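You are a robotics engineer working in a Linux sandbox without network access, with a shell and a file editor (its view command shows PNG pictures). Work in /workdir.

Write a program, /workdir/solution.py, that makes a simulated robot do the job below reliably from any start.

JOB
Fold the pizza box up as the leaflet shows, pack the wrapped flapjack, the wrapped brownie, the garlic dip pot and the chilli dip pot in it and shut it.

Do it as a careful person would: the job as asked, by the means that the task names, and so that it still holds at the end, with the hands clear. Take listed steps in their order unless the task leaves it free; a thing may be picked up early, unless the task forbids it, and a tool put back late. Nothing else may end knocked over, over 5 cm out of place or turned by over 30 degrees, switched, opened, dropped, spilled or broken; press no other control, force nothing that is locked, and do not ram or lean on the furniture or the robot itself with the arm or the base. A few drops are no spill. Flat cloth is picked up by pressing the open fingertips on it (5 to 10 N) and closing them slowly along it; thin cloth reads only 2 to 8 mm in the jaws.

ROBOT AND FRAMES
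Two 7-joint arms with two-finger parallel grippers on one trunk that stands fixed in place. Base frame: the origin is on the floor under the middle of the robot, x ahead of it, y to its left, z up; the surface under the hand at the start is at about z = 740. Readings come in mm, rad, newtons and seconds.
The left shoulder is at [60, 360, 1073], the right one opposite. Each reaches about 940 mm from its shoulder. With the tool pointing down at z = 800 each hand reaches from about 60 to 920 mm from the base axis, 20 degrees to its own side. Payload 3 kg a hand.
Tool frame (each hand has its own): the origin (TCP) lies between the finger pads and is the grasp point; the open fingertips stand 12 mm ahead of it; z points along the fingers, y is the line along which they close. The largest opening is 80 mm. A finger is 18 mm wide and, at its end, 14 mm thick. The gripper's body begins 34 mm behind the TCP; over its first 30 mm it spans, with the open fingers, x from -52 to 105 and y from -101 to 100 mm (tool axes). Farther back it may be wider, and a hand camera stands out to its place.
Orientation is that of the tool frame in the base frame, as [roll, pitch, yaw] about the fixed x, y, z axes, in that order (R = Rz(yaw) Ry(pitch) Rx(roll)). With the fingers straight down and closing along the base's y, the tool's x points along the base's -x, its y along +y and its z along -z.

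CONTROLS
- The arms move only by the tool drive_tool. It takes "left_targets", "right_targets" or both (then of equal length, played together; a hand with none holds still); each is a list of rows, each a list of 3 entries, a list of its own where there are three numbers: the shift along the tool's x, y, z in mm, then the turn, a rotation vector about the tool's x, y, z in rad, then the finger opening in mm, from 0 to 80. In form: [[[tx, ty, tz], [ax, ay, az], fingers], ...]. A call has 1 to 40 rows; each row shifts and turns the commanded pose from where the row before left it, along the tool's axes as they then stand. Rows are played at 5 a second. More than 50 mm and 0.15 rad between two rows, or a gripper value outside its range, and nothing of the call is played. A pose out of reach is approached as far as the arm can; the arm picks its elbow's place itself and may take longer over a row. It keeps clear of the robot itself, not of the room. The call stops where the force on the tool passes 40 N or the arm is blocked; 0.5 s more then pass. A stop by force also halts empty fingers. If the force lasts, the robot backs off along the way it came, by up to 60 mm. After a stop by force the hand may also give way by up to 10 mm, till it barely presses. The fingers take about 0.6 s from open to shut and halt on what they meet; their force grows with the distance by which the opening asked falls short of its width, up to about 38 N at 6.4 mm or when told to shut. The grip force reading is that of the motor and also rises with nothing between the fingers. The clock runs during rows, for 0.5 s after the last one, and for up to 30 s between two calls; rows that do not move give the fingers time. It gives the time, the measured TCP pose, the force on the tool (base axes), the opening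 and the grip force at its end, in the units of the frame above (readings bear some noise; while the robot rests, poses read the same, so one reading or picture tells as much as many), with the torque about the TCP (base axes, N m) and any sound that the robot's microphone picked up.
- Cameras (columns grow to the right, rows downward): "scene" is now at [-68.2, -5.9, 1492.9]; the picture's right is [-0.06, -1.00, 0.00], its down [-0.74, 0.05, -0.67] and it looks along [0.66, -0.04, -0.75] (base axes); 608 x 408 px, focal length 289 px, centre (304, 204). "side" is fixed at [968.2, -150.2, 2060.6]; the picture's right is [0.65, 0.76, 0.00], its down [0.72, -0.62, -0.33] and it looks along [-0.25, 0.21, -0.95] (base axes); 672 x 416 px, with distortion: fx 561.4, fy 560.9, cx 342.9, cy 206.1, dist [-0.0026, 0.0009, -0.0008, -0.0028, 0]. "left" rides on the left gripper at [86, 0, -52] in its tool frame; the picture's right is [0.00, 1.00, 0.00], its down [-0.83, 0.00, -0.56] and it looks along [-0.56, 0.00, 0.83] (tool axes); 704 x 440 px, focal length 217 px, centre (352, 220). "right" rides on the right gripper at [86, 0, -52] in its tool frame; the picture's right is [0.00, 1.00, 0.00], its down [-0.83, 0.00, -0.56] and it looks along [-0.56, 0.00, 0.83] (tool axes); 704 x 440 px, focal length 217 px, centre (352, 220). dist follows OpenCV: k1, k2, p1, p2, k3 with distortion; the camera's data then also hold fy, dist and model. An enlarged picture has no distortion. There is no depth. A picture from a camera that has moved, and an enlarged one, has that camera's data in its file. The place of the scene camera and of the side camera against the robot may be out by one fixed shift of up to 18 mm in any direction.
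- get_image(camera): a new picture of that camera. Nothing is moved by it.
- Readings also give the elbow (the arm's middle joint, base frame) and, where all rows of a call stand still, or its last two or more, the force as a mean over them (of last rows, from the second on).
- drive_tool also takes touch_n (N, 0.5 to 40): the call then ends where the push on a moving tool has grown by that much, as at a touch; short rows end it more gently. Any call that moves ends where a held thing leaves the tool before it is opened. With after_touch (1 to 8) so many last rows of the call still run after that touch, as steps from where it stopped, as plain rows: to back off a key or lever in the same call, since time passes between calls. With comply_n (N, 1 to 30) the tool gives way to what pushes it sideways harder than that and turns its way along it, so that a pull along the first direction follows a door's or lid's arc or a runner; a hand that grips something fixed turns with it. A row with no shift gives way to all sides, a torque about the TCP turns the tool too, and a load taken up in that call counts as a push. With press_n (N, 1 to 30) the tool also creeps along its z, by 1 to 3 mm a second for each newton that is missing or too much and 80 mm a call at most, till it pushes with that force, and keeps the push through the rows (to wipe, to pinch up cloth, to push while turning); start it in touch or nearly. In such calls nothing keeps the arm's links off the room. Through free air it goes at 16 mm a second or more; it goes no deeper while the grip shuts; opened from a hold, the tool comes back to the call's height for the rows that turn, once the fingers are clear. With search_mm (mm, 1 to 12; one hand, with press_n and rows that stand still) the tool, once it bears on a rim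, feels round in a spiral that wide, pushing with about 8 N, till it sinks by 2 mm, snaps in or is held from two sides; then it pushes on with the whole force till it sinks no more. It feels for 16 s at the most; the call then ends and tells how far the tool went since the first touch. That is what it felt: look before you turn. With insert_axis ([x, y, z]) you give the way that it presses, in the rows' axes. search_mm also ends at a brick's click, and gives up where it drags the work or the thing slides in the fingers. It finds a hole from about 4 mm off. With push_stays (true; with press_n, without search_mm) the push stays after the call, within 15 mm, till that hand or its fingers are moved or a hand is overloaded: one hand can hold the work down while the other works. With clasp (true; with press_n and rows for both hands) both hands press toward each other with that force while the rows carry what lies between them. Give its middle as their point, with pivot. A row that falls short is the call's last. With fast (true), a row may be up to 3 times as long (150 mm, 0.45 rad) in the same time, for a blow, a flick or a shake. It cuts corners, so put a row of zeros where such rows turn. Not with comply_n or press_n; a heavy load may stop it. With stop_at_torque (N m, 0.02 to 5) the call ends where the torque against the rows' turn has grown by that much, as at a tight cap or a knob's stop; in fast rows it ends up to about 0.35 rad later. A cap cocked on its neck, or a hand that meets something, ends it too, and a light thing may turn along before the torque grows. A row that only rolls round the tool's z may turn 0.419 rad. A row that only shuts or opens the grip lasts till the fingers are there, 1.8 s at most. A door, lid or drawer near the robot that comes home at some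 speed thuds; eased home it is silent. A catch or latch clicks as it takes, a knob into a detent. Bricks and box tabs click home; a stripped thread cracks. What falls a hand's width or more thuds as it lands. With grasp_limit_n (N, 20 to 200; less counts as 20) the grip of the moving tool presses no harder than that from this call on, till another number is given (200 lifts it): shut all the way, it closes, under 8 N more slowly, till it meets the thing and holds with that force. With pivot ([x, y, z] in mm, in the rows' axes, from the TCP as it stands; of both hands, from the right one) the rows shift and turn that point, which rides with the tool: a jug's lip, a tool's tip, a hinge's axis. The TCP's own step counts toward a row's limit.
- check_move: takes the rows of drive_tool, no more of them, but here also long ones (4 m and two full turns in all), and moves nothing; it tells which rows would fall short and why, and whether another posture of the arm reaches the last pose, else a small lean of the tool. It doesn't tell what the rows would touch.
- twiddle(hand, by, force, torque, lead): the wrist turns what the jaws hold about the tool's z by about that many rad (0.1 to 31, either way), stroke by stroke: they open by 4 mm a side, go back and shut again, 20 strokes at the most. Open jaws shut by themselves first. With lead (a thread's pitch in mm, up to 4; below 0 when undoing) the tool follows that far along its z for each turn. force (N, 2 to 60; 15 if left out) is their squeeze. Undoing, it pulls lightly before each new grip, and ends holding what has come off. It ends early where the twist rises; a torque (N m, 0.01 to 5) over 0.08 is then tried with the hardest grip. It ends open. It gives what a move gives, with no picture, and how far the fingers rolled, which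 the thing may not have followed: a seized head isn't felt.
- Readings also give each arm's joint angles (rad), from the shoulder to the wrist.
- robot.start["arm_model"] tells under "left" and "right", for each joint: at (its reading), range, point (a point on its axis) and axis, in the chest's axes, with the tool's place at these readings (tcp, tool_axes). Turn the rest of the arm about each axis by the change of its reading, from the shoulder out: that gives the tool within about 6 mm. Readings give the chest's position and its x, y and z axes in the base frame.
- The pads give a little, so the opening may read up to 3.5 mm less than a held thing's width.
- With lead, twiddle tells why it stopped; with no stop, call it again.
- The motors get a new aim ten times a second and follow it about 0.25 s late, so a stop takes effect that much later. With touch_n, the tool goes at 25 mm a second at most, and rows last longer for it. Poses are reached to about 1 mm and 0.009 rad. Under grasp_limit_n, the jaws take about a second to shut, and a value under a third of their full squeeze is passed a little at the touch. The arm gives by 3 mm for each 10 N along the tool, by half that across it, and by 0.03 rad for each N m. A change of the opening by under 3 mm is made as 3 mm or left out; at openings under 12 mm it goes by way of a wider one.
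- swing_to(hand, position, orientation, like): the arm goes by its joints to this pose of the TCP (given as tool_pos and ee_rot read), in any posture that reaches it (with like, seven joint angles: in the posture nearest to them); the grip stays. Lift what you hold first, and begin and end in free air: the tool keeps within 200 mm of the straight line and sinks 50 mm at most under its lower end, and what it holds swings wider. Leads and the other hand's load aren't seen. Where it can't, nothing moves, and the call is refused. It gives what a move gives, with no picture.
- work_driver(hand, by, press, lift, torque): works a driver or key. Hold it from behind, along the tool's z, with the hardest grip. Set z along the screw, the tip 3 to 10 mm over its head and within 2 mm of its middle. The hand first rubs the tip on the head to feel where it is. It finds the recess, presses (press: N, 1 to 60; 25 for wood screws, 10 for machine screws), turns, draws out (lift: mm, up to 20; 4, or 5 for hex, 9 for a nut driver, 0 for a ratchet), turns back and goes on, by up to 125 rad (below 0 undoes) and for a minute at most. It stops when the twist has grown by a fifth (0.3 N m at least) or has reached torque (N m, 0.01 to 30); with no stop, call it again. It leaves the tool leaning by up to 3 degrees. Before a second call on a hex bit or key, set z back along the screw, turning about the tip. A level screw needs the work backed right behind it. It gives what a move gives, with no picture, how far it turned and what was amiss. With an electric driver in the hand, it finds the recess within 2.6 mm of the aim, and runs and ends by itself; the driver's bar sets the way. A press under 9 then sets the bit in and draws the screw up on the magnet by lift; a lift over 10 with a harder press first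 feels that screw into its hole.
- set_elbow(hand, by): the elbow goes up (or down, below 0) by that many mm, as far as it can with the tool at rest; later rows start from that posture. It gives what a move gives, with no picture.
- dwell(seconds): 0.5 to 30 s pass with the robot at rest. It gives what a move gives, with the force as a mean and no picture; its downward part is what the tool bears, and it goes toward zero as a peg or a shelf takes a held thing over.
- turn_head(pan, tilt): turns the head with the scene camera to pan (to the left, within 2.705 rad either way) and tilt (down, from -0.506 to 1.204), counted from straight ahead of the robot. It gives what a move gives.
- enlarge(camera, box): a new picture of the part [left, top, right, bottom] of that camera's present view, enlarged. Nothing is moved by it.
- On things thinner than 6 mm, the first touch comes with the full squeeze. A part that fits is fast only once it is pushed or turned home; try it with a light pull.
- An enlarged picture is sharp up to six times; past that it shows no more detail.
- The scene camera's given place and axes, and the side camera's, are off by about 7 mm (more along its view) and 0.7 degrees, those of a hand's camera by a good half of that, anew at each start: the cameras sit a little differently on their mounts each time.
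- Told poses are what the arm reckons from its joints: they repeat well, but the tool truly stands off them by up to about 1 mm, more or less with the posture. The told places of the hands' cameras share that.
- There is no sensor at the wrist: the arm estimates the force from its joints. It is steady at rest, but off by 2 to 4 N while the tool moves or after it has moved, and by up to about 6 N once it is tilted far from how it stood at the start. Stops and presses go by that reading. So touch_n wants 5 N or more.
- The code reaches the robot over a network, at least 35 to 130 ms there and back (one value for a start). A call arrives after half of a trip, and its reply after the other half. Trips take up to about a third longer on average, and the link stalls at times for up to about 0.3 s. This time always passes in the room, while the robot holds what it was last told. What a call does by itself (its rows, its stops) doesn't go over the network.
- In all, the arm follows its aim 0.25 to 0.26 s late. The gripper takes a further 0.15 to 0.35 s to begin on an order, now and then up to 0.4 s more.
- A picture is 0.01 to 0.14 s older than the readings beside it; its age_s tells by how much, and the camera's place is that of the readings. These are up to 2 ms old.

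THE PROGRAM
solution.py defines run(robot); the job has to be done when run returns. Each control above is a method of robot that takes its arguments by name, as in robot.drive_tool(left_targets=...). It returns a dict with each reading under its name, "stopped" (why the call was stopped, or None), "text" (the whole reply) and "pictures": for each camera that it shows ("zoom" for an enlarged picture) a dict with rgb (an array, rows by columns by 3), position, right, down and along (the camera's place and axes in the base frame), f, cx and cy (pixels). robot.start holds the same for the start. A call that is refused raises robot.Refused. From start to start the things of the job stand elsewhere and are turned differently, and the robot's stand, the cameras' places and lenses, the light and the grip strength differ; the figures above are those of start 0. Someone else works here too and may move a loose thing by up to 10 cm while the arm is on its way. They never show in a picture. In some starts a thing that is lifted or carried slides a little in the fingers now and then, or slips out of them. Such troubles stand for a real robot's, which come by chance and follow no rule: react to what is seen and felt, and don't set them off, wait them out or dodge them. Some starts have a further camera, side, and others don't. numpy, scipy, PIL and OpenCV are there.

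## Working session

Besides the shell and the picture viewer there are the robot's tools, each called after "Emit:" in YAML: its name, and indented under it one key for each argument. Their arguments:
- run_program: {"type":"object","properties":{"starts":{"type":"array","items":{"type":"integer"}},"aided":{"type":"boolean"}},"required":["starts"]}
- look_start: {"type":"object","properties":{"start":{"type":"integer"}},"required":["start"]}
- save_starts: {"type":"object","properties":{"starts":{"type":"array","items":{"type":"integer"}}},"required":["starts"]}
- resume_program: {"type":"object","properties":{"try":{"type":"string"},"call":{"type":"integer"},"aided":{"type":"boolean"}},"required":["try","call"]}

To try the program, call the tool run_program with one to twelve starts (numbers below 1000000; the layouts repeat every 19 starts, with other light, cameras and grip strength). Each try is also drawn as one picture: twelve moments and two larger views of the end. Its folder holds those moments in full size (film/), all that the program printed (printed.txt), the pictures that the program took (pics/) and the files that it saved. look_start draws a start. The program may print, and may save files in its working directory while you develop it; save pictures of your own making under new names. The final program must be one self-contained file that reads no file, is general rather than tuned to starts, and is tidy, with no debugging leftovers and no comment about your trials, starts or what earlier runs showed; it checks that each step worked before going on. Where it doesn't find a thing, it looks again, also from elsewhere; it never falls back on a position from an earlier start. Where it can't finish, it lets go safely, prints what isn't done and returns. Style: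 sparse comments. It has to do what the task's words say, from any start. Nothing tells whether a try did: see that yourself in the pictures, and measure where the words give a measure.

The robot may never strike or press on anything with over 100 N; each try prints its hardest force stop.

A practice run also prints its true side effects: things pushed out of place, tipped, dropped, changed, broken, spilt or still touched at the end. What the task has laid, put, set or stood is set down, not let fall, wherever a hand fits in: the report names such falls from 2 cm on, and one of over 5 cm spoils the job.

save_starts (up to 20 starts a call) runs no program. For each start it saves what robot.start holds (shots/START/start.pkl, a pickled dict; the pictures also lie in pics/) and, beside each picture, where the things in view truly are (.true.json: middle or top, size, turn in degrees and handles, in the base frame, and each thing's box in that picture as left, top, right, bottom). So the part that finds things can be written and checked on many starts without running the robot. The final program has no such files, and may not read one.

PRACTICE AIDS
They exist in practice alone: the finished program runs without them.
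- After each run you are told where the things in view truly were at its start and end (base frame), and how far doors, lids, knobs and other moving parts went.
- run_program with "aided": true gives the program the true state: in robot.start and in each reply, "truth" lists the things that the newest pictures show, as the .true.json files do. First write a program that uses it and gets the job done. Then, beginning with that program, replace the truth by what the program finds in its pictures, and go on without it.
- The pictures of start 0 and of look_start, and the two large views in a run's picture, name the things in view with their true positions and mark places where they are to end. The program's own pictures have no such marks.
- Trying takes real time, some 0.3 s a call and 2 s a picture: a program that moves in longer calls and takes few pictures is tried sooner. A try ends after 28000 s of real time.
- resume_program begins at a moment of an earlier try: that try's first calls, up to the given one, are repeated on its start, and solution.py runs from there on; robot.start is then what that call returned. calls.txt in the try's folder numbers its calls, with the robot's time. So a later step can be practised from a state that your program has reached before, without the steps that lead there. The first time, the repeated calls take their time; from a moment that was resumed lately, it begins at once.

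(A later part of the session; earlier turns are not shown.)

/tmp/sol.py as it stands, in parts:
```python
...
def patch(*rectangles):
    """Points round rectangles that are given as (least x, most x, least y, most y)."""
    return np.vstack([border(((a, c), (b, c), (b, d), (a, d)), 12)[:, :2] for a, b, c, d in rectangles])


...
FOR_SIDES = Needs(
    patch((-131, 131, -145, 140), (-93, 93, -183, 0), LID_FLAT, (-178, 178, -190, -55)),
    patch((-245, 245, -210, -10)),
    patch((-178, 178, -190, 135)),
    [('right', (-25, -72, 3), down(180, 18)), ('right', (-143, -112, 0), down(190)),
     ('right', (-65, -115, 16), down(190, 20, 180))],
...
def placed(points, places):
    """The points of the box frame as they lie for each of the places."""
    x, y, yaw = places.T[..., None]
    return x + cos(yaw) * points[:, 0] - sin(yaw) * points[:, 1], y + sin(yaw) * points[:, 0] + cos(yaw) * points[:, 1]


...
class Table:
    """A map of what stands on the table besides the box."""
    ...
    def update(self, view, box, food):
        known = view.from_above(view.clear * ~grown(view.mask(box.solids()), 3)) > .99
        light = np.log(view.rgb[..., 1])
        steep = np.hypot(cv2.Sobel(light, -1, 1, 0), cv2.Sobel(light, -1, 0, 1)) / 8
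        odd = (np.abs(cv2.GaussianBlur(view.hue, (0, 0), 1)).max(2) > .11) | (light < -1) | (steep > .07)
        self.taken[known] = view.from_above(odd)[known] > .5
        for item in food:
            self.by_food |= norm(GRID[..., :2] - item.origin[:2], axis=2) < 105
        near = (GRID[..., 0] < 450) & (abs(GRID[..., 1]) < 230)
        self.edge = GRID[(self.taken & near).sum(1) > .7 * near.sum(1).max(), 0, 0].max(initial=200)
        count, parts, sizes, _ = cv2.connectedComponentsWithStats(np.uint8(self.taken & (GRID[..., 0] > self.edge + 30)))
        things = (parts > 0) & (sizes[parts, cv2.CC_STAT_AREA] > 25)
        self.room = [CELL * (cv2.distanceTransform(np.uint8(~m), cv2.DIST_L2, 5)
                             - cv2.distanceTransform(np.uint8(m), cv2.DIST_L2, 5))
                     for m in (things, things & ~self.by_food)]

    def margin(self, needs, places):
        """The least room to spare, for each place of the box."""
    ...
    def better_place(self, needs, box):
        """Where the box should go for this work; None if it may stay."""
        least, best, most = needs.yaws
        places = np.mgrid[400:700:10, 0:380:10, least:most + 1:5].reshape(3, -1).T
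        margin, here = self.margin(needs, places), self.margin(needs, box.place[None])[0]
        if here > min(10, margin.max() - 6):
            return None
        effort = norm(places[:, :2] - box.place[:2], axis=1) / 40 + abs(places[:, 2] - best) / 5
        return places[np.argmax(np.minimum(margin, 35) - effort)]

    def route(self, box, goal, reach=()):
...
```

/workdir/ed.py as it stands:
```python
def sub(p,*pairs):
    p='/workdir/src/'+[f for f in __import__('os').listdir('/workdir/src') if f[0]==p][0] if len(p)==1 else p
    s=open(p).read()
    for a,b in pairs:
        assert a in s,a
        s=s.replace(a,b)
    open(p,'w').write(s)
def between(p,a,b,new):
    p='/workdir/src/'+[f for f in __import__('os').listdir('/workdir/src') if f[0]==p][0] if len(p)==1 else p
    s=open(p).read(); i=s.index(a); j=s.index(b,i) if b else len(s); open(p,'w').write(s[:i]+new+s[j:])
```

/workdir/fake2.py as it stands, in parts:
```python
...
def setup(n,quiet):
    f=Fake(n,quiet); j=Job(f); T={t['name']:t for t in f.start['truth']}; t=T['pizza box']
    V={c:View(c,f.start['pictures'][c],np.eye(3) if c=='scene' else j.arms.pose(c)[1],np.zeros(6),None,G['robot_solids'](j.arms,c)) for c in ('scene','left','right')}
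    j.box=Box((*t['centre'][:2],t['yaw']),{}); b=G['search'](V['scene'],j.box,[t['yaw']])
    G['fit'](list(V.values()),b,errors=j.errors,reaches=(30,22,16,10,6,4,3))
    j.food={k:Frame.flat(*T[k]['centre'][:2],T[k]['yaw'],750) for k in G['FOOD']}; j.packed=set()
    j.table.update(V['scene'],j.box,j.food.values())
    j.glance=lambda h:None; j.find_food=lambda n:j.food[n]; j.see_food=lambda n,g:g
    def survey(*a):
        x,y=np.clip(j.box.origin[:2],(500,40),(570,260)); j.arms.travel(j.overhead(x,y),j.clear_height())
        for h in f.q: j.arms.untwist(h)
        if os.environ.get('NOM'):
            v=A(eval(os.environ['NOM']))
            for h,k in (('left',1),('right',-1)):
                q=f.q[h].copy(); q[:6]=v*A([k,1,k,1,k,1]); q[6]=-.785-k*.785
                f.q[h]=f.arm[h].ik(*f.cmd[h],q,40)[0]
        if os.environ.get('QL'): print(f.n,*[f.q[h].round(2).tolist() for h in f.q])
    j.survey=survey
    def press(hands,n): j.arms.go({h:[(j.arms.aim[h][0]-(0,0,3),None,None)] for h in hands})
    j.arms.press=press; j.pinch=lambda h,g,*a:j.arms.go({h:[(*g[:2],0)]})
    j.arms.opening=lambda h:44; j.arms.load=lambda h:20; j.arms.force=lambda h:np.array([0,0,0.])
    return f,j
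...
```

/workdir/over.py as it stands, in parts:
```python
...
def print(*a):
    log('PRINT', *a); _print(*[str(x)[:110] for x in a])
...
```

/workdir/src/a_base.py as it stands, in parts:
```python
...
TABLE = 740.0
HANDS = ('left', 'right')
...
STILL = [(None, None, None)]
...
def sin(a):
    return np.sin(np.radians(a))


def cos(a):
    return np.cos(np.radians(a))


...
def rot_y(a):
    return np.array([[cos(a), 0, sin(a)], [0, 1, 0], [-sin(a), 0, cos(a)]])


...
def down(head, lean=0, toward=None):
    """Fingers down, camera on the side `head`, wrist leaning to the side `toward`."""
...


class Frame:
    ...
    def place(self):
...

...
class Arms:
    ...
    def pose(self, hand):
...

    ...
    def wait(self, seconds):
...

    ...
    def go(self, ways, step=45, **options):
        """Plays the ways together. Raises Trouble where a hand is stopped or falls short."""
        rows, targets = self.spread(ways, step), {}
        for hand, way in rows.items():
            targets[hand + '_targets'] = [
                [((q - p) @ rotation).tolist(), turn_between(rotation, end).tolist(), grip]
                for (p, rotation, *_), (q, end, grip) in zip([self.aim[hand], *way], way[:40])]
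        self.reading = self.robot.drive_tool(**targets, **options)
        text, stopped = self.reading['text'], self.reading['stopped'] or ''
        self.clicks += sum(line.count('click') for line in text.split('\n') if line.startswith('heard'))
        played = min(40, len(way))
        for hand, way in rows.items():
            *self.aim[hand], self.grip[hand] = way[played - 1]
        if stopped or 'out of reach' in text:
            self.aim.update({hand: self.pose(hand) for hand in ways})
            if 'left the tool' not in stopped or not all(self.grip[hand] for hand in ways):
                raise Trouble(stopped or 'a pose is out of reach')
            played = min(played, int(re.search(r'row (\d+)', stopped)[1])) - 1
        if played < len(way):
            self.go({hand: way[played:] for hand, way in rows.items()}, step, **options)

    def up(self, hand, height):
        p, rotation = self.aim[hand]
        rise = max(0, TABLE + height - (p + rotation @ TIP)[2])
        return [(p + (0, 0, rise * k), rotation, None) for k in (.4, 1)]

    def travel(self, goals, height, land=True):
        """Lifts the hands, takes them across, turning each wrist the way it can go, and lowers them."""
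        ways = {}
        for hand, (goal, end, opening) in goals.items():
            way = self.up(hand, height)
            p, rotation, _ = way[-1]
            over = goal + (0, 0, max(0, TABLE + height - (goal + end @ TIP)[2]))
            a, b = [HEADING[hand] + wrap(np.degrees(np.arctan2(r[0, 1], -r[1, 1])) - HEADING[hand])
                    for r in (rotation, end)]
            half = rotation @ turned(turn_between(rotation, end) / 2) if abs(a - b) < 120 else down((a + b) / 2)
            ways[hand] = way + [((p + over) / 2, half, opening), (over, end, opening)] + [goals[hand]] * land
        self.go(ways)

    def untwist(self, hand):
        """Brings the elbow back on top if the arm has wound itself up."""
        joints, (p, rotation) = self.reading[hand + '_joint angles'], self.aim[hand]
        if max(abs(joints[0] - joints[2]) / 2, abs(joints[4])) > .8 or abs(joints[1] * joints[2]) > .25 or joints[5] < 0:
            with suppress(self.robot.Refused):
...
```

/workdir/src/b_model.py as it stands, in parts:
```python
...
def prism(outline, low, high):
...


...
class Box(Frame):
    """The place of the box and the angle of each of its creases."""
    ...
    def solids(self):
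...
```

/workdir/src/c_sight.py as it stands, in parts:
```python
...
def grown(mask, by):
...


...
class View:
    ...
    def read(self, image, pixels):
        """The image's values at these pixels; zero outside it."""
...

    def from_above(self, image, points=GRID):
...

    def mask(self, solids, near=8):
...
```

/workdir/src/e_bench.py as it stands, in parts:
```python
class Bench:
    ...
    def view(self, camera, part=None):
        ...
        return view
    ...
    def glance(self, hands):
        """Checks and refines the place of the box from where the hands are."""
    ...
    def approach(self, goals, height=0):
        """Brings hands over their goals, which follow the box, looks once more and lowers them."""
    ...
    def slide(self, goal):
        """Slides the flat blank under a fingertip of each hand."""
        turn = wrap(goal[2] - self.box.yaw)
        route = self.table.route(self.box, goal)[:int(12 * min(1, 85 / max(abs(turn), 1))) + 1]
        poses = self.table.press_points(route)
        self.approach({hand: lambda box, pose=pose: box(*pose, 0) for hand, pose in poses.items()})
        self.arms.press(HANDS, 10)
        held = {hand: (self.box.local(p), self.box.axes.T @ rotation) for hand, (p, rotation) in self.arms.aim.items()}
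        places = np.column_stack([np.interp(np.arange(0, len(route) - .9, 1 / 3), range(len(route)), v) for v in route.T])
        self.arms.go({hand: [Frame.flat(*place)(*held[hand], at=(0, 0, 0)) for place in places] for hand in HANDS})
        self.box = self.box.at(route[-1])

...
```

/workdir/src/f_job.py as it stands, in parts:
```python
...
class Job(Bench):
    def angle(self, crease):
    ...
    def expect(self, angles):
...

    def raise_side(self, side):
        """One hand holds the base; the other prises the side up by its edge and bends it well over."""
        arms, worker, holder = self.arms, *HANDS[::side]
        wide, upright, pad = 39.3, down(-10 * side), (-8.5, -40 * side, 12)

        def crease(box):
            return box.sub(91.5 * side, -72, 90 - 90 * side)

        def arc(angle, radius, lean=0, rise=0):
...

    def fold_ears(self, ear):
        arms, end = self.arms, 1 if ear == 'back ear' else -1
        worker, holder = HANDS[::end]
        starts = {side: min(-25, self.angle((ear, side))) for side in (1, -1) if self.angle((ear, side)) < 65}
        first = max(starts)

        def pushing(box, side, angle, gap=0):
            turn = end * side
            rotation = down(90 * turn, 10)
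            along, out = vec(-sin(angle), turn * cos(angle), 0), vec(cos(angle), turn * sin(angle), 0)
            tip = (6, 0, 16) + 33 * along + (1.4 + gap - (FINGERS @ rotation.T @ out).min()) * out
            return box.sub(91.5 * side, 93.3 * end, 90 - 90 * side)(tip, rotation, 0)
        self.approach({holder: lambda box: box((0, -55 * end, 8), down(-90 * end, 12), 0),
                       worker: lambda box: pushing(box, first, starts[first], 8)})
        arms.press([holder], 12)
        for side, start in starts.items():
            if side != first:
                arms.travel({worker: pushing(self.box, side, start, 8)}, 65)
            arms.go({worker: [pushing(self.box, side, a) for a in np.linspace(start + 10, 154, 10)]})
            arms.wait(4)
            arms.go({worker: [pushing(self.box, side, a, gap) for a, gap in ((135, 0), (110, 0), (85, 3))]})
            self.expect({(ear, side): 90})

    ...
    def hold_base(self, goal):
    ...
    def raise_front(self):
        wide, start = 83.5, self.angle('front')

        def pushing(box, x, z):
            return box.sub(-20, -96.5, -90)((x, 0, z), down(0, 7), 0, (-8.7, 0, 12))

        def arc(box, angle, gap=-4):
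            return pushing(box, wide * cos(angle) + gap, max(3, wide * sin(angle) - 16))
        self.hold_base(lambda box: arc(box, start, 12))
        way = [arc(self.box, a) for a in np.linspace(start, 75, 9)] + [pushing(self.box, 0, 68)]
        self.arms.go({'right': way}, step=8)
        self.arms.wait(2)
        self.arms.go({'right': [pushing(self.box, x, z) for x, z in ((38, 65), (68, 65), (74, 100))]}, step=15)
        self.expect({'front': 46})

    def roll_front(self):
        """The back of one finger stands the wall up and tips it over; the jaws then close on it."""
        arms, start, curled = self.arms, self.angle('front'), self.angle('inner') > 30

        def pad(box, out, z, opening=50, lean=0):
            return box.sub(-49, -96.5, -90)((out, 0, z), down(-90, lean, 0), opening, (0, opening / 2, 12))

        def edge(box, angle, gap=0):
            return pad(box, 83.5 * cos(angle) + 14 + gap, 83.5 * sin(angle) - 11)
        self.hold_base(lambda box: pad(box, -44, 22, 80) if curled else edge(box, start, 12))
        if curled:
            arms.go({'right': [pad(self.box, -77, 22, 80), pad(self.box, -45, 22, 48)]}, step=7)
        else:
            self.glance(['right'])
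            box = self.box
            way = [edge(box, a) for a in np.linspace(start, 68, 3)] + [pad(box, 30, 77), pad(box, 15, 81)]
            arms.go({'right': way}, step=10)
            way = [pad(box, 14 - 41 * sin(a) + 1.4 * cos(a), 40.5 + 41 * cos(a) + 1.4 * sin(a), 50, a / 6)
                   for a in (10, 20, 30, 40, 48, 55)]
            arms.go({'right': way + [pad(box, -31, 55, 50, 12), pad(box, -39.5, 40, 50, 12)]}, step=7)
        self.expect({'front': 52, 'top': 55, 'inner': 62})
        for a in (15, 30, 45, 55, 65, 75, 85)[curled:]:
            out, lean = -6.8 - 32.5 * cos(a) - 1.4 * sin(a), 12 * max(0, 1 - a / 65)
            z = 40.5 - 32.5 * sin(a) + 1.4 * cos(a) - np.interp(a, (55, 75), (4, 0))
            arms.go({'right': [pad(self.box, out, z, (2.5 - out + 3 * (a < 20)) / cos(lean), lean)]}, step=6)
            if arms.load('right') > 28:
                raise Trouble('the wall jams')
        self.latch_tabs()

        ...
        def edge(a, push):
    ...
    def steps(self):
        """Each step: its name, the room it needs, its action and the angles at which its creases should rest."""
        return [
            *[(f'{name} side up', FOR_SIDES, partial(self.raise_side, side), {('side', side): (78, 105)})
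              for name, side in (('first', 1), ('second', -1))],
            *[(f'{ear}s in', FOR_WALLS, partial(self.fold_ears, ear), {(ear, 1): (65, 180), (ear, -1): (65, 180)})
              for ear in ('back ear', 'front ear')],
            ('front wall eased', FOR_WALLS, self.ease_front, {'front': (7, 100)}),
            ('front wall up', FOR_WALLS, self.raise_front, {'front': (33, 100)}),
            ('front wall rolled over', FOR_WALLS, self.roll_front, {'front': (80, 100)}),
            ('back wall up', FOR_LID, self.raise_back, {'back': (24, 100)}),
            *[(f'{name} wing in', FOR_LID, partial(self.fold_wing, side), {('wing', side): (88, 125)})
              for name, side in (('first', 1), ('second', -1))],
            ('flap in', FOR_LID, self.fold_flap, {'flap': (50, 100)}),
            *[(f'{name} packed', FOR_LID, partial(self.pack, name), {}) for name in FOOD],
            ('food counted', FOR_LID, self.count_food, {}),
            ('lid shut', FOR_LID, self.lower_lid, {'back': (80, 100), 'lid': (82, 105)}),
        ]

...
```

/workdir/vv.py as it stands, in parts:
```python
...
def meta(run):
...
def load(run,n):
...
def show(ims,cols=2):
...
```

```bash
cd /workdir && cat > tm.py <<'EOF'
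"""python3 tm.py RUN step1,step2 [NEEDS] : table maps"""
from vv import *
d,V=meta(sys.argv[1]); S=pickle.loads(zlib.decompress(open(d+'/states.pkl','rb').read())); ims=[]
for st in sys.argv[2].split(','):
    k=[k for k in S if k.startswith(st)][0]; n,s=S[k]; T=Table(); T.__dict__.update(s['table']); box=Box(*s['box'])
    m=max(i for i in V if i<=n and V[i]['camera']=='scene'); v=load(sys.argv[1],m)
    a=np.uint8(v.from_above(np.float32(v.pic)).clip(0,255)); a=cv2.resize(a,None,fx=3,fy=3)
    for room,c in zip(T.room,((255,0,0),(255,0,255))):
        cs,_=cv2.findContours(cv2.resize(np.uint8(room<0),None,fx=3,fy=3,interpolation=0),cv2.RETR_LIST,cv2.CHAIN_APPROX_NONE); cv2.drawContours(a,cs,-1,c,1)
    N=globals()[sys.argv[3] if len(sys.argv)>3 else 'FOR_WALLS']
    for pts,c in ((N.bare,(0,255,0)),(N.low,(0,255,255))):
        x,y=placed(pts,box.place[None])
        for p in zip((y[0]+500)/4*3,(x[0]-100)/4*3): cv2.circle(a,tuple(np.int32(p)),1,c,-1)
    print(k,box.place,T.margin(N,box.place[None]))
    ims.append(a[::-1,::-1][:, 100:900].copy())
show(ims)
EOF
python3 tm.py 053_start9 "front wall eased,front wall up"
```

```text
front wall eased [525.1 329.   -9.3] [20.3]
front wall up [527.8 326.8  -8.7] [-4.]
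```

View /workdir/v/a.png

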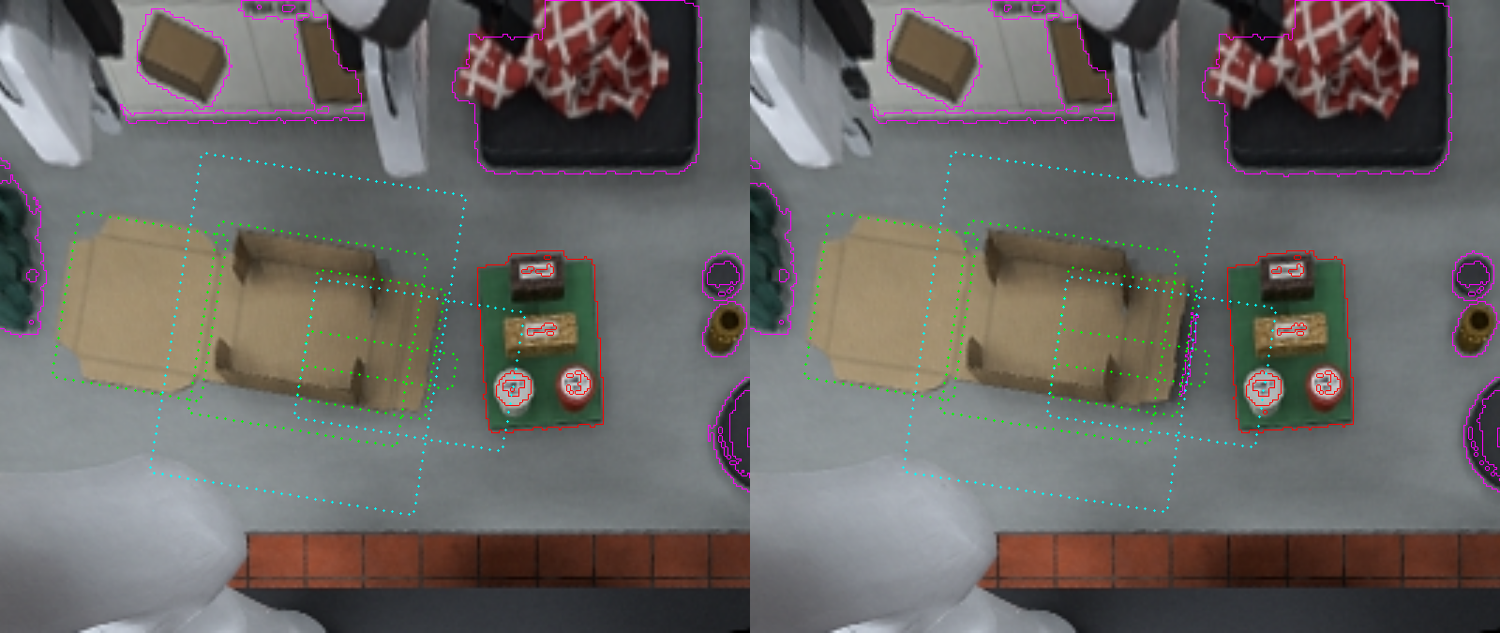

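```bash
cd /workdir && python3 - <<'EOF'
from ed import *
sub('a',("self.aim.update({hand: self.pose(hand) for hand in ways})","self.aim.update({hand: self.pose(hand) for hand in (HANDS if stopped else ways)})"),
 ("""        self.go(ways)

    def untwist""","""        self.go(ways)
        for hand in () if land else goals:
            if norm(self.aim[hand][0] - self.pose(hand)[0]) > 3:
                self.aim[hand] = self.pose(hand)

    def untwist"""))
sub('d',("""        known = view.from_above(view.clear * ~grown(view.mask(box.solids()), 3)) > .99
""","""        shade = [prism(solid[:, :2], TABLE, solid[:, 2].max()) for solid in box.solids()]
        known = ~grown(view.from_above(view.clear * ~view.mask(shade)) < .99, 4)
"""),
 ("""        return places[np.argmax(np.minimum(margin, 35) - effort)]
""","""        goal = places[np.argmax(np.minimum(margin, 35) - effort)]
        return goal if (abs(goal - box.place) > (8, 8, 3)).any() else None
"""),
 ("(-178, 178, -190, -55)),\n    patch((-245, 245, -210, -10)),","(-178, 178, -190, 40)),\n    patch((-245, 245, -210, 100)),"))
between('f',"    def raise_side","    def fold_ears",'''    def at_edge(self, hinge, side, angle, radius, lean=0, rise=0):
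        """The corner of an open pad on the free edge of a side, as that swings about the hinge's y."""
        tip = radius * cos(angle), 0, radius * sin(angle) + rise
        return hinge(tip, rot_y(lean) @ down(-10 * side), 80, (-8.5, -40 * side, 12))

    def ease_side(self, side):
        """One hand holds the side down; the other lifts the rest of the blank by its far edge."""
        arms, holder, worker = self.arms, *HANDS[::side]
        wide = 183 + 39.3 * cos(self.angle(('side', -side)))

        def holding(box, z):
            return box.sub(91.5 * side, 10, 90 - 90 * side)((17, 0, z), down(0), 0)

        def arc(box, angle, gap, rise=-1):
            return self.at_edge(box.sub(91.5 * side, 10, 90 + 90 * side), -side, angle, wide + gap, 0, rise)
        self.approach({holder: lambda box: holding(box, 8), worker: lambda box: arc(box, 0, 12, 12)})
        arms.press([holder], 18)
        box = self.box
        arms.go({worker: [arc(box, 0, 6, 4)] + [arc(box, 0, gap, -1.5) for gap in (5, 0, -7)] + STILL}, step=5)
        arms.go({worker: [arc(box, a, -7) for a in (1, 2, 3.5, *np.linspace(5, 34, 12))]})
        arms.wait(2)
        arms.go({worker: [arc(box, a, -6) for a in (29, 24, 19, 15)] + [arc(box, 11, -2), arc(box, 9, 12)]})
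        arms.go({holder: [holding(box, 14)]}, step=3)
        self.expect({('side', side): 12})

    def raise_side(self, side):
        """One hand holds the base; the other bends the side well over, so that it springs back upright."""
        arms, worker, holder = self.arms, *HANDS[::side]
        start = min(self.angle(('side', side)), 90)

        def hinge(box):
            return box.sub(91.5 * side, -72, 90 - 90 * side)

        def arc(angle):
            radius, lean, rise = [np.interp(angle, (18, 26, 34, 43, 52, 62), values) for values in (
                (33, 33, 33, 34, 35, 32.3), (0, 2, 6, 11, 16, 20), (-6, -7, -7, -6, -6, 0))]
            return self.at_edge(hinge(self.box), side, angle, radius, lean, rise)

        def beside(box, gap, z):
            return self.at_edge(hinge(box), side, 0, 39.3 * cos(start) + gap, 0, z + 39.3 * sin(start))
        self.approach({holder: lambda box: hinge(box)((-116, 0, 8), down(180, 18), 0),
                       worker: lambda box: beside(box, 12, 6)})
        arms.press([holder], 18)
        low = -min(6, 39.3 * sin(start) - 1)
        arms.go({worker: [beside(self.box, gap, low) for gap in (6, -3)]}, step=5)
        arms.go({worker: [arc(a) for a in (18, 26, 34, 43, 52, *np.linspace(62, 148, 8)) if a > start + 3]})
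        for top in range(152, 173, 4):
            arms.go({worker: [arc(top)] + STILL * 2})
            if arms.load(worker) > 19:
                break
        arms.wait(4)
        arms.go({worker: [arc(a) for a in np.linspace(top - 15, 65, 4)]
                 + [self.at_edge(hinge(self.box), side, 46, 54, 20)]})
        self.expect({('side', side): 90, ('front ear', side): -28, ('back ear', side): -28})

''')
sub('f',("""        self.hold_base(lambda box: arc(box, start, 12))
        way = [arc(self.box, a) for a in np.linspace(start, 75, 9)] + [pushing(self.box, 0, 68)]
        self.arms.go({'right': way}, step=8)
""","""        self.hold_base(lambda box: pushing(box, wide * cos(start) + 12, 14 + wide * sin(start) / 2))
        way = [arc(self.box, start, 8)] + [arc(self.box, a) for a in np.linspace(start, 75, 9)]
        self.arms.go({'right': way + [pushing(self.box, 0, 68)]}, step=8)
"""),
("            self.glance(['right'])\n            box = self.box","            box = self.box"),
("self.glance(['right'])\n            self.set_down","self.glance(HANDS)\n            self.set_down"),
("""        return [
            *[(f'{name} side up', FOR_SIDES, partial(self.raise_side, side), {('side', side): (78, 105)})
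              for name, side in (('first', 1), ('second', -1))],
""","""        both = ('first', 1), ('second', -1)
        return [
            *[(f'{name} side eased', FOR_SIDES, partial(self.ease_side, side), {('side', side): (6, 105)})
              for name, side in both],
            *[(f'{name} side up', FOR_SIDES, partial(self.raise_side, side), {('side', side): (78, 105)})
              for name, side in both],
"""),
("""{('wing', side): (88, 125)})
              for name, side in (('first', 1), ('second', -1))],""","""{('wing', side): (88, 125)})
              for name, side in both],"""))
sub('/workdir/fake2.py',("    j.arms.opening=lambda h:44;","    _go=j.arms.go\n    def go(*a,**k): _go(*a,**k); j.arms.clicks=2\n    j.arms.go=go\n    j.arms.opening=lambda h:44;"))
EOF
time ./F2
```

```text
0: [676 190 -6] first side eased [597 190 77] m22 [560 190 -5] m34 [470 90 0] m26 | time 455 calls 210 low [26 20 19 22] issues 0 j6 0.09@54 -0.32@121 swings 4 j5 1.5@203 0.7@162
1: [602 187 29] first side eased [550 250 90] m20 [540 230 -5] m19 [440 110 5] m36 | time 452 calls 209 low [26 15 9 22] issues 0 j6 -0.03@106 -0.33@121 swings 3 j5 1.6@203 0.6@154
2: [675 82 3] first side eased [630 90 85] m36 [640 120 -5] m34 [510 40 5] m36 | time 455 calls 209 low [26 27 29 22] issues 0 j6 0.05@106 -0.38@126 swings 3 j5 1.5@203 0.8@199
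3: [633 116 46] first side eased [570 140 90] m37 [550 120 -10] m36 [490 60 5] m37 | time 452 calls 208 low [26 23 9 22] issues 0 j6 0.2@52 -0.26@124 swings 2 j5 1.7@105 0.6@63
4: [596 150 -9] first side eased [560 250 85] m22 [570 210 0] m32 [440 110 5] m36 | time 471 calls 216 low [26 19 19 22] issues 0 j6 -0.0@112 -0.33@127 swings 5 j5 1.6@209 0.6@185
5: [626 213 34] first side eased [570 220 85] m32 [530 230 -10] m25 [420 150 0] m21 | time 459 calls 211 low [26 22 8 22] issues 0 j6 0.1@7 -0.38@121 swings 5 j5 1.4@205 0.5@132
6: [646 158 83] first side eased [590 190 85] m36 [540 190 -10] m22 [430 120 0] m37 | time 449 calls 207 low [27 25 26 22] issues 0 j6 0.06@104 -0.31@119 swings 1 j5 1.4@201 0.6@161
7: [605 203 90] first side eased [560 210 90] m31 [530 180 -10] m22 [440 110 5] m36 | time 449 calls 207 low [27 20 16 22] issues 0 j6 -0.03@104 -0.33@119 swings 1 j5 1.6@201 0.7@153
8: [590 200 71] first side eased [570 240 75] m24 [540 220 -10] m31 [440 110 5] m36 | time 448 calls 208 low [27 16 8 22] issues 0 j6 0.1@7 -0.33@119 swings 2 j5 1.7@201 0.7@160
!! call 13 r: err 0 j2 0.72 [106 -3 4 48]
9: [658 279 1] first side eased [560 280 80] m11 [520 320 -10] m30 [400 190 5] m-2 | time 458 calls 212 low [26 -3 4 22] issues 1 j6 0.06@107 -0.34@122 swings 6 j5 1.5@205 0.6@191
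10: [668 189 -5] first side eased [587 184 78] m42 [590 170 0] m36 [480 70 5] m37 | time 453 calls 209 low [26 40 36 22] issues 0 j6 0.02@106 -0.26@126 swings 3 j5 1.5@203 0.8@199
11: [623 152 -11] first side eased [560 160 90] m31 [530 130 -10] m24 [470 80 5] m37 | time 468 calls 214 low [26 20 18 22] issues 0 j6 0.01@111 -0.25@131 swings 3 j5 1.5@208 0.6@198
12: [573 243 15] first side eased [560 250 85] m20 [570 220 0] m28 [440 110 5] m36 | time 458 calls 211 low [26 20 19 22] issues 0 j6 -0.0@107 -0.33@122 swings 5 j5 1.6@204 0.7@200
13: [570 191 60] first side eased [550 250 90] m20 [540 220 -10] m28 [400 140 0] m40 | time 450 calls 208 low [26 17 8 22] issues 0 j6 0.01@105 -0.17@120 swings 2 j5 1.5@202 0.8@177
!! call 104 l: err 0 j2 0.02 [150 242 242 72]
14: [621 213 128] first side eased [580 200 85] m39 [580 170 -5] m35 [480 70 5] m37 | time 450 calls 207 low [27 37 31 22] issues 1 j6 0.0@105 -0.26@124 swings 1 j5 1.4@201 0.6@191
15: [622 104 6] first side eased [580 150 95] m36 [580 110 10] m31 [510 40 5] m36 | time 466 calls 214 low [26 31 27 22] issues 0 j6 -0.02@59 -0.35@131 swings 3 j5 1.4@208 0.8@204
16: [574 161 8] first side eased [560 210 90] m31 [550 180 -5] m24 [460 90 5] m37 | time 463 calls 211 low [26 19 15 22] issues 0 j6 0.01@106 -0.34@126 swings 5 j5 1.6@203 0.9@174
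17: [631 217 125] first side eased [590 200 80] m41 [570 210 -5] m42 [450 100 5] m37 | time 447 calls 207 low [27 30 33 22] issues 0 j6 -0.01@104 -0.34@124 swings 1 j5 1.5@201 0.5@191
18: [593 166 28] first side eased [570 170 100] m21 [540 150 -10] m26 [470 80 5] m37 | time 458 calls 209 low [26 20 15 22] issues 0 j6 0.01@106 -0.25@126 swings 3 j5 1.6@203 0.6@143
real	1m34.417s
user	2m41.827s
sys	0m14.238s
```

```bash
cd /workdir && ./build dev && nproc
```

```text
2
```

Emit:
run_program:
  starts: [1,9,14]
  aided: true

```text
start 1: the program ran to its end; ended at 153 s after 104 calls; force stops 0; side effects: none; picture: runs/054_start1/film.png
truly, at the start (base frame, mm): pizza box middle [602.0, 187.0, 741.0], turned 29.0 degrees; wrapped flapjack middle [574.0, -168.0, 761.0], turned 142.0 degrees; pizza box inside top [601.0, 189.0, 743.0], turned 29.0 degrees; wrapped brownie middle [526.0, -228.0, 763.0], turned 142.0 degrees; garlic dip pot middle [657.0, -131.0, 765.0], turned 142.0 degrees; chilli dip pot middle [591.0, -79.0, 765.0], turned 142.0 degrees; pizza box back wall middle [545.0, 289.0, 741.0], turned to 0.0 degrees (shut 90.0, open 0.0); pizza box right side middle [699.0, 242.0, 741.0], turned to 0.0 degrees (shut 90.0, open 0.0); pizza box right back ear middle [642.0, 342.0, 741.0], turned to 0.0 degrees (shut 90.0, open 0.0); pizza box left side middle [505.0, 133.0, 741.0], turned to 0.0 degrees (shut 90.0, open 0.0); pizza box front wall middle [659.0, 86.0, 741.0], turned to -0.0 degrees (shut 90.0, open 0.0); pizza box left back ear middle [449.0, 233.0, 741.0], turned to 0.0 degrees (shut 90.0, open 0.0); pizza box right front ear middle [757.0, 139.0, 741.0], turned to 0.0 degrees (shut 90.0, open 0.0); pizza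 box wall top middle [671.0, 66.0, 741.0], turned to 0.0 degrees (shut 90.0, open 0.0); pizza box lid middle [491.0, 385.0, 741.0], turned to 0.0 degrees (shut 90.0, open 0.0); pizza box right lid wing middle [578.0, 438.0, 741.0], turned to 0.0 degrees (shut 90.0, open 0.0)
truly, at the end (base frame, mm): pizza box middle [555.0, 252.0, 742.0], turned 90.0 degrees; wrapped flapjack middle [574.0, -168.0, 761.0], turned 142.0 degrees; pizza box inside top [553.0, 252.0, 743.0], turned 90.0 degrees; wrapped brownie middle [526.0, -228.0, 763.0], turned 142.0 degrees; garlic dip pot middle [657.0, -131.0, 765.0], turned 142.0 degrees; chilli dip pot middle [591.0, -79.0, 765.0], turned 142.0 degrees; pizza box right side middle [555.0, 363.0, 742.0], turned to -0.0 degrees (shut 90.0, open 0.0); pizza box left side middle [554.0, 140.0, 742.0], turned to -0.0 degrees (shut 90.0, open 0.0); pizza box right back ear middle [440.0, 363.0, 742.0], turned to 0.2 degrees (shut 90.0, open 0.0); pizza box left back ear middle [439.0, 141.0, 742.0], turned to 0.2 degrees (shut 90.0, open 0.0); pizza box right front ear middle [673.0, 362.0, 742.0], turned to 0.2 degrees (shut 90.0, open 0.0); pizza box left front ear middle [672.0, 140.0, 742.0], turned to 0.1 degrees (shut 90.0, open 0.0); pizza box back wall middle [439.0, 252.0, 742.0], turned to -0.0 degrees (shut 90.0, open 0.0); pizza box front wall middle [671.0, 251.0, 742.0], turned to 0.0 degrees (shut 90.0, open 0.0); pizza box wall top middle [694.0, 251.0, 742.0], turned to -0.0 degrees (shut 90.0, open 0.0); pizza box inner wall middle [716.0, 251.0, 742.0], turned to -0.0 degrees (shut 90.0, open 0.0)
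truly, parts that move: pizza box back wall turns from 90 (shut) to 0 (open) degrees: 0 at the start, 0 to 0 on the way, -0 at the end; pizza box right side turns from 90 (shut) to 0 (open) degrees: 0 at the start, 0 to 0 on the way, -0 at the end; pizza box right back ear turns from 90 (shut) to 0 (open) degrees: 0 at the start, 0 to 0.2 on the way, 0.2 at the end; pizza box left side turns from 90 (shut) to 0 (open) degrees: 0 at the start, -0.1 to 0 on the way, -0 at the end; pizza box front wall turns from 90 (shut) to 0 (open) degrees: -0 at the start, -0 to 0.1 on the way, 0 at the end; pizza box left back ear turns from 90 (shut) to 0 (open) degrees: 0 at the start, 0 to 0.2 on the way, 0.2 at the end; pizza box right front ear turns from 90 (shut) to 0 (open) degrees: 0 at the start, 0 to 0.2 on the way, 0.2 at the end; pizza box wall top turns from 90 (shut) to 0 (open) degrees: 0 at the start, 0 to 0 on the way, -0 at the end
Not done: first side eased, second side eased, first side up, second side up, back ears in, front ears in, fro

start 9: the program ran to its end; ended at 168 s after 115 calls; force stops 1, the hardest at 40 N; side effects: none; picture: runs/054_start9/film.png
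truly, at the start (base frame, mm): pizza box middle [658.0, 279.0, 741.0], turned 1.0 degrees; wrapped flapjack middle [504.0, -4.0, 761.0], turned -86.0 degrees; pizza box inside top [658.0, 281.0, 743.0], turned 1.0 degrees; wrapped brownie middle [581.0, 1.0, 763.0], turned -86.0 degrees; garlic dip pot middle [421.0, 33.0, 765.0], turned -86.0 degrees; chilli dip pot middle [426.0, -51.0, 765.0], turned -86.0 degrees; burner cap middle [595.0, -260.0, 748.0], turned -90.0 degrees; small flame crown middle [515.0, -260.0, 757.0], turned -90.0 degrees; burner head middle [550.0, -370.0, 765.0], turned -90.0 degrees; green board middle [503.0, -4.0, 745.0], turned -86.0 degrees; pizza box left back ear middle [545.0, 393.0, 741.0], turned to 0.0 degrees (shut 90.0, open 0.0); pizza box left side middle [547.0, 277.0, 741.0], turned to 0.0 degrees (shut 90.0, open 0.0); pizza box back wall middle [656.0, 395.0, 741.0], turned to 0.0 degrees (shut 90.0, open 0.0); pizza box left lid wing middle [553.0, 507.0, 741.0], turned to 0.0 degrees (shut 90.0, open 0.0); red tea towel middle [889.0, -52.0, 769.0], its own corners [[859.0, -64.0, 745.0], [868.0, -181.0, 748.0], [845.0, -18.0, 785.0], [840.0, 112.0, 763.0]], 19% lying open; pizza box lid middle [655.0, 506.0, 741.0], turned to 0.0 degrees (shut 90.0, open 0.0)
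truly, at the end (base frame, mm): pizza box middle [554.0, 280.0, 742.0], turned 85.0 degrees; wrapped flapjack middle [504.0, -4.0, 761.0], turned -86.0 degrees; pizza box inside top [553.0, 280.0, 743.0], turned 85.0 degrees; wrapped brownie middle [581.0, 1.0, 763.0], turned -86.0 degrees; garlic dip pot middle [421.0, 33.0, 765.0], turned -86.0 degrees; chilli dip pot middle [426.0, -51.0, 765.0], turned -86.0 degrees; pizza box right side middle [564.0, 391.0, 742.0], turned to 0.0 degrees (shut 90.0, open 0.0); pizza box left side middle [544.0, 169.0, 742.0], turned to -0.0 degrees (shut 90.0, open 0.0); pizza box right back ear middle [449.0, 401.0, 742.0], turned to 0.1 degrees (shut 90.0, open 0.0); pizza box left front ear middle [661.0, 159.0, 742.0], turned to 0.1 degrees (shut 90.0, open 0.0); green board middle [503.0, -4.0, 745.0], turned -86.0 degrees; pizza box right front ear middle [681.0, 380.0, 742.0], turned to 0.2 degrees (shut 90.0, open 0.0); pizza box left back ear middle [429.0, 180.0, 742.0], turned to 0.2 degrees (shut 90.0, open 0.0); pizza box back wall middle [438.0, 291.0, 742.0], turned to -0.0 degrees (shut 90.0, open 0.0); pizza box front wall middle [670.0, 270.0, 742.0], turned to 0.0 degrees (shut 90.0, open 0.0); pizza box wall top middle [693.0, 267.0, 742.0], turned to -0.0 degrees (shut 90.0, open 0.0)
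truly, parts that move: pizza box left back ear turns from 90 (shut) to 0 (open) degrees: 0 at the start, 0 to 0.2 on the way, 0.2 at the end; pizza box left side turns from 90 (shut) to 0 (open) degrees: 0 at the start, 0 to 0 on the way, -0 at the end; pizza box back wall turns from 90 (shut) to 0 (open) degrees: 0 at the start, 0 to 0 on the way, -0 at the end; pizza box left lid wing turns from 90 (shut) to 0 (open) degrees: 0 at the start, 0 to 0.1 on the way, 0.1 at the end; pizza box lid turns from 90 (shut) to 0 (open) degrees: 0 at the start, 0 to 0 on the way, 0 at the end; pizza box left front ear turns from 90 (shut) to 0 (open) degrees: 0 at the start, 0 to 0.1 on the way, 0.1 at the end; pizza box front wall turns from 90 (shut) to 0 (open) degrees: -0 at the start, -0 to -0 on the way, 0 at the end; pizza box inner wall turns from 90 (shut) to 0 (open) degrees: 0 at the start, 0 to 0 on the way, -0 at the end
first side eased: a pose is out of reach
first side eased: a pose is out of reach
first side eased: stopped in row 8 (left hand): the force on the tool passed its limit at 40 N (the readings a
Not done: first side eased, second side eased, first side up, second side up, back ears in, front ears in, fro

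start 14: the program ran to its end; ended at 132 s after 93 calls; force stops 0; side effects: none; picture: runs/054_start14/film.png
truly, at the start (base frame, mm): pizza box middle [621.0, 213.0, 741.0], turned 128.0 degrees; wrapped flapjack middle [616.0, -192.0, 761.0], turned 4.0 degrees; pizza box inside top [620.0, 212.0, 743.0], turned 128.0 degrees; wrapped brownie middle [611.0, -116.0, 763.0], turned 4.0 degrees; garlic dip pot middle [580.0, -276.0, 765.0], turned 4.0 degrees; chilli dip pot middle [664.0, -270.0, 765.0], turned 4.0 degrees; pizza box back wall middle [530.0, 141.0, 741.0], turned to 0.0 degrees (shut 90.0, open 0.0); pizza box right back ear middle [461.0, 228.0, 741.0], turned to 0.0 degrees (shut 90.0, open 0.0); pizza box right side middle [552.0, 300.0, 741.0], turned to 0.0 degrees (shut 90.0, open 0.0); green board middle [616.0, -193.0, 745.0], turned 4.0 degrees; pizza box left back ear middle [599.0, 54.0, 741.0], turned to 0.0 degrees (shut 90.0, open 0.0); small flame crown middle [565.0, -410.0, 757.0], turned -90.0 degrees; pizza box left side middle [690.0, 126.0, 741.0], turned to 0.0 degrees (shut 90.0, open 0.0); pizza box lid middle [443.0, 71.0, 741.0], turned to 0.0 degrees (shut 90.0, open 0.0); pizza box front wall middle [712.0, 285.0, 741.0], turned to -0.0 degrees (shut 90.0, open 0.0); pizza box right lid wing middle [377.0, 150.0, 741.0], turned to 0.0 degrees (shut 90.0, open 0.0)
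truly, at the end (base frame, mm): pizza box middle [590.0, 204.0, 742.0], turned 92.0 degrees; wrapped flapjack middle [616.0, -192.0, 761.0], turned 4.0 degrees; pizza box inside top [589.0, 204.0, 743.0], turned 92.0 degrees; wrapped brownie middle [611.0, -116.0, 763.0], turned 4.0 degrees; garlic dip pot middle [580.0, -276.0, 765.0], turned 4.0 degrees; chilli dip pot middle [664.0, -270.0, 765.0], turned 4.0 degrees; pizza box right side middle [587.0, 315.0, 742.0], turned to 0.0 degrees (shut 90.0, open 0.0); pizza box left side middle [594.0, 93.0, 742.0], turned to -0.1 degrees (shut 90.0, open 0.0); pizza box left back ear middle [478.0, 90.0, 742.0], turned to 0.2 degrees (shut 90.0, open 0.0); pizza box right back ear middle [472.0, 312.0, 742.0], turned to 0.2 degrees (shut 90.0, open 0.0); pizza box right front ear middle [705.0, 319.0, 742.0], turned to 0.1 degrees (shut 90.0, open 0.0); pizza box left front ear middle [711.0, 97.0, 742.0], turned to 0.1 degrees (shut 90.0, open 0.0); pizza box back wall middle [474.0, 201.0, 742.0], turned to 0.0 degrees (shut 90.0, open 0.0); pizza box front wall middle [707.0, 208.0, 742.0], turned to 0.0 degrees (shut 90.0, open 0.0); pizza box wall top middle [730.0, 208.0, 742.0], turned to -0.0 degrees (shut 90.0, open 0.0); pizza box left lid wing middle [363.0, 96.0, 742.0], turned to 0.0 degrees (shut 90.0, open 0.0)
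truly, parts that move: pizza box back wall turns from 90 (shut) to 0 (open) degrees: 0 at the start, 0 to 0 on the way, 0 at the end; pizza box right back ear turns from 90 (shut) to 0 (open) degrees: 0 at the start, 0 to 0.2 on the way, 0.2 at the end; pizza box right side turns from 90 (shut) to 0 (open) degrees: 0 at the start, 0 to 0 on the way, 0 at the end; pizza box left back ear turns from 90 (shut) to 0 (open) degrees: 0 at the start, 0 to 0.2 on the way, 0.2 at the end; pizza box left side turns from 90 (shut) to 0 (open) degrees: 0 at the start, -0.1 to 0.1 on the way, -0.1 at the end; pizza box lid turns from 90 (shut) to 0 (open) degrees: 0 at the start, 0 to 0 on the way, 0 at the end; pizza box front wall turns from 90 (shut) to 0 (open) degrees: -0 at the start, -0 to -0 on the way, 0 at the end; pizza box right lid wing turns from 90 (shut) to 0 (open) degrees: 0 at the start, 0 to 0 on the way, 0 at the end
Not done: first side eased, second side eased, first side up, second side up, back ears in, front ears in, fro
```

```bash
cd /workdir && W=170 ./R 054_start1 "== survey @41" "survey @[6-7]" | head -40; W=170 ./R 054_start9 "#### first" END | grep -B8 -A1 -E "STOP|reach" | head -60
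```

```text
 == survey @41 [552. 250. 89.2] err [-1. 1. 0.2] [0.99] 
[42 58] travel:189<approach:752 l[109 11 75]F[0 -1 -2]o0 r[-143 -31 76]F[1 1 2]o80 
 == glance @44 [552.3 250.3 89.2] err [-0.7 1.3 0.2] [0.98] 
[45 60] travel:189<approach:754 l[108 10 9]F[1 -1 0]o0 r[-143 -32 13]F[0 0 1]o80 
[46 62] press:209<ease_side:852 l[109 9 3]F[1 1 10]o0 
[47 64] press:215<ease_side:852 l[109 9 3]F[1 3 17]o0 
[48 66] ease_side:854 (lF[5 2 16]) r[-130 -35 3]F[-13 0 10]o80 box=[554 251 741 89 0]
[49 69] ease_side:855 (lF[5 2 16]) r[-88 -31 120]F[0 0 1]o80 
[50 72] wait:136<ease_side:856 (lF[5 2 17]) 
[51 74] ease_side:857 (lF[6 2 17]) r[-141 -31 37]F[0 0 1]o80 
[52 76] ease_side:858 l[108 11 14]F[1 -1 1]o0 
[53 78] travel:189<survey:727 l[140 3 250]F[0 -3 -1]o0 r[-140 -2 250]F[0 1 1]o80 
 == survey @56 [552.5 250.5 89.2] err [-0.5 0.5 0.2] [0.97] Rs 1/-0.0 
[57 81] travel:189<approach:752 l[109 10 75]F[0 -1 -1]o0 r[-144 -32 75]F[-1 0 1]o80 
 == glance @59 [552.5 250.7 89.3] err [-0.5 0.7 0.3] [0.99] 
[60 83] travel:189<approach:754 l[109 11 9]F[0 -1 0]o0 r[-144 -32 12]F[0 0 2]o80 
[61 85] press:209<ease_side:852 l[109 10 3]F[-1 3 9]o0 
[62 86] press:215<ease_side:852 l[109 9 3]F[0 6 19]o0 
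[63 88] ease_side:854 (lF[4 2 17]) r[-131 -35 3]F[-15 0 9]o80 
[64 92] ease_side:855 (lF[3 1 17]) r[-88 -31 121]F[0 -2 1]o80 
[65 94] wait:136<ease_side:856 (lF[4 2 18]) 
[66 96] ease_side:857 (lF[3 0 18]) r[-141 -32 37]F[0 0 1]o80 
[67 98] ease_side:858 l[109 9 14]F[1 -2 -2]o0 
[68 100] travel:189<survey:727 l[141 2 249]F[0 0 0]o0 r[-140 -2 251]F[0 0 0]o80 
 == survey @71 [552.8 251. 89.5] err [-0.2 1. 0.5] [0.98] Rs 0/-0.0 
[38 59] travel:189<survey:727 l[119 10 251]F[0 -1 -1]o0 r[-159 -14 251]F[-1 0 0]o0 
 == survey @41 [552.3 280.6 83.3] err [-1.7 -0.4 0.3] [0.97] 
[42 62] travel:189<approach:752 l[109 10 75]F[-1 -1 0]o0 r[-144 -31 76]F[1 0 0]o80 
 == glance @44 [553.5 281. 83.3] err [-0.5 -0. 0.3] [0.96] 
[45 64] travel:189<approach:754 l[108 10 9]F[0 0 0]o0 r[-144 -31 13]F[1 1 -1]o80 
[46 66] press:209<ease_side:852 l[108 10 3]F[-1 1 8]o0 
[47 67] press:215<ease_side:852 l[108 10 3]F[-2 5 19]o0 
[48 69] ease_side:854 (lF[3 2 18]) r[-130 -34 3]F[-11 1 9]o80 box=[556 283 741 83 0]
[49 73] ease_side:855 (lF[2 2 18]) r[-97 -31 107]F[0 -1 -1]o80 ['right hand out of reach, approached as far as the arm can: row 14 (row 14: the arm would meet the other a
PRINT first side eased: a pose is out of reach
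[50 75] let_go:1187 l[110 9 3]F[-1 -1 -1]o14 r[-97 -31 107]F[0 -1 -1]o80 
--
[53 80] travel:189<survey:727 l[118 14 250]F[0 -1 -1]o14 r[-160 -19 250]F[0 0 -1]o80 
 == survey @56 [553.4 282.7 83.6] err [-1.6 -0.3 0.6] [0.97] Rs 0/0.0 
[57 83] travel:189<approach:752 l[108 11 76]F[0 -2 -2]o0 r[-144 -31 75]F[0 0 0]o80 
 == glance @59 [554.9 283.2 83.6] err [-0.1 0.2 0.6] [0.9] 
[60 85] travel:189<approach:754 l[109 10 9]F[-1 0 0]o0 r[-144 -31 12]F[0 0 0]o80 
[61 88] press:209<ease_side:852 l[108 10 3]F[0 2 7]o0 
[62 89] press:215<ease_side:852 l[108 10 3]F[0 6 17]o0 
[63 91] ease_side:854 (lF[4 2 14]) r[-130 -34 3]F[-13 -1 11]o80 box=[557 285 741 84 0]
[64 94] ease_side:855 (lF[4 3 15]) r[-99 -30 103]F[1 0 -1]o80 ['right hand out of reach, approached as far as the arm can: row 14 (row 14: the arm would meet the other ar
PRINT first side eased: a pose is out of reach
[65 96] let_go:1187 l[110 9 3]F[0 0 -1]o14 r[-99 -30 102]F[1 -1 -1]o80 
--
[68 102] travel:189<survey:727 l[116 14 251]F[-1 -2 0]o14 r[-163 -19 249]F[0 -1 0]o80 
[69 104] untwist:199<survey:729 l[116 13 250]F[-1 0 0]o14 [0. -0.1 -0.1 2.3 -0. 0.9 -1.6] 
 == survey @72 [553.9 284.8 83.8] err [-2.1 -0.2 -0.2] [0.97] Rs 0/0.0 
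[73 106] travel:189<approach:752 l[109 10 74]F[0 0 0]o0 r[-144 -31 76]F[0 1 1]o80 
 == glance @75 [555. 285.1 83.8] err [-1. 0.1 -0.2] [0.95] 
[76 108] travel:189<approach:754 l[109 10 8]F[-1 0 1]o0 r[-144 -32 12]F[0 0 0]o80 
[77 111] press:209<ease_side:852 l[109 10 3]F[0 3 9]o0 
[78 112] press:215<ease_side:852 l[109 10 3]F[-1 6 19]o0 
[79 114] ease_side:854 r[-129 -35 3]F[0 -1 0]o80 STOP stopped in row 8 (left hand): the force on the tool passed its limit at 40 N (the readings are from ['stopped in row
PRINT first side eased: stopped in row 8 (left hand): the force on the tool passed its limit at 40 N (the readings are from after the stop); the commanded pose is now the
```

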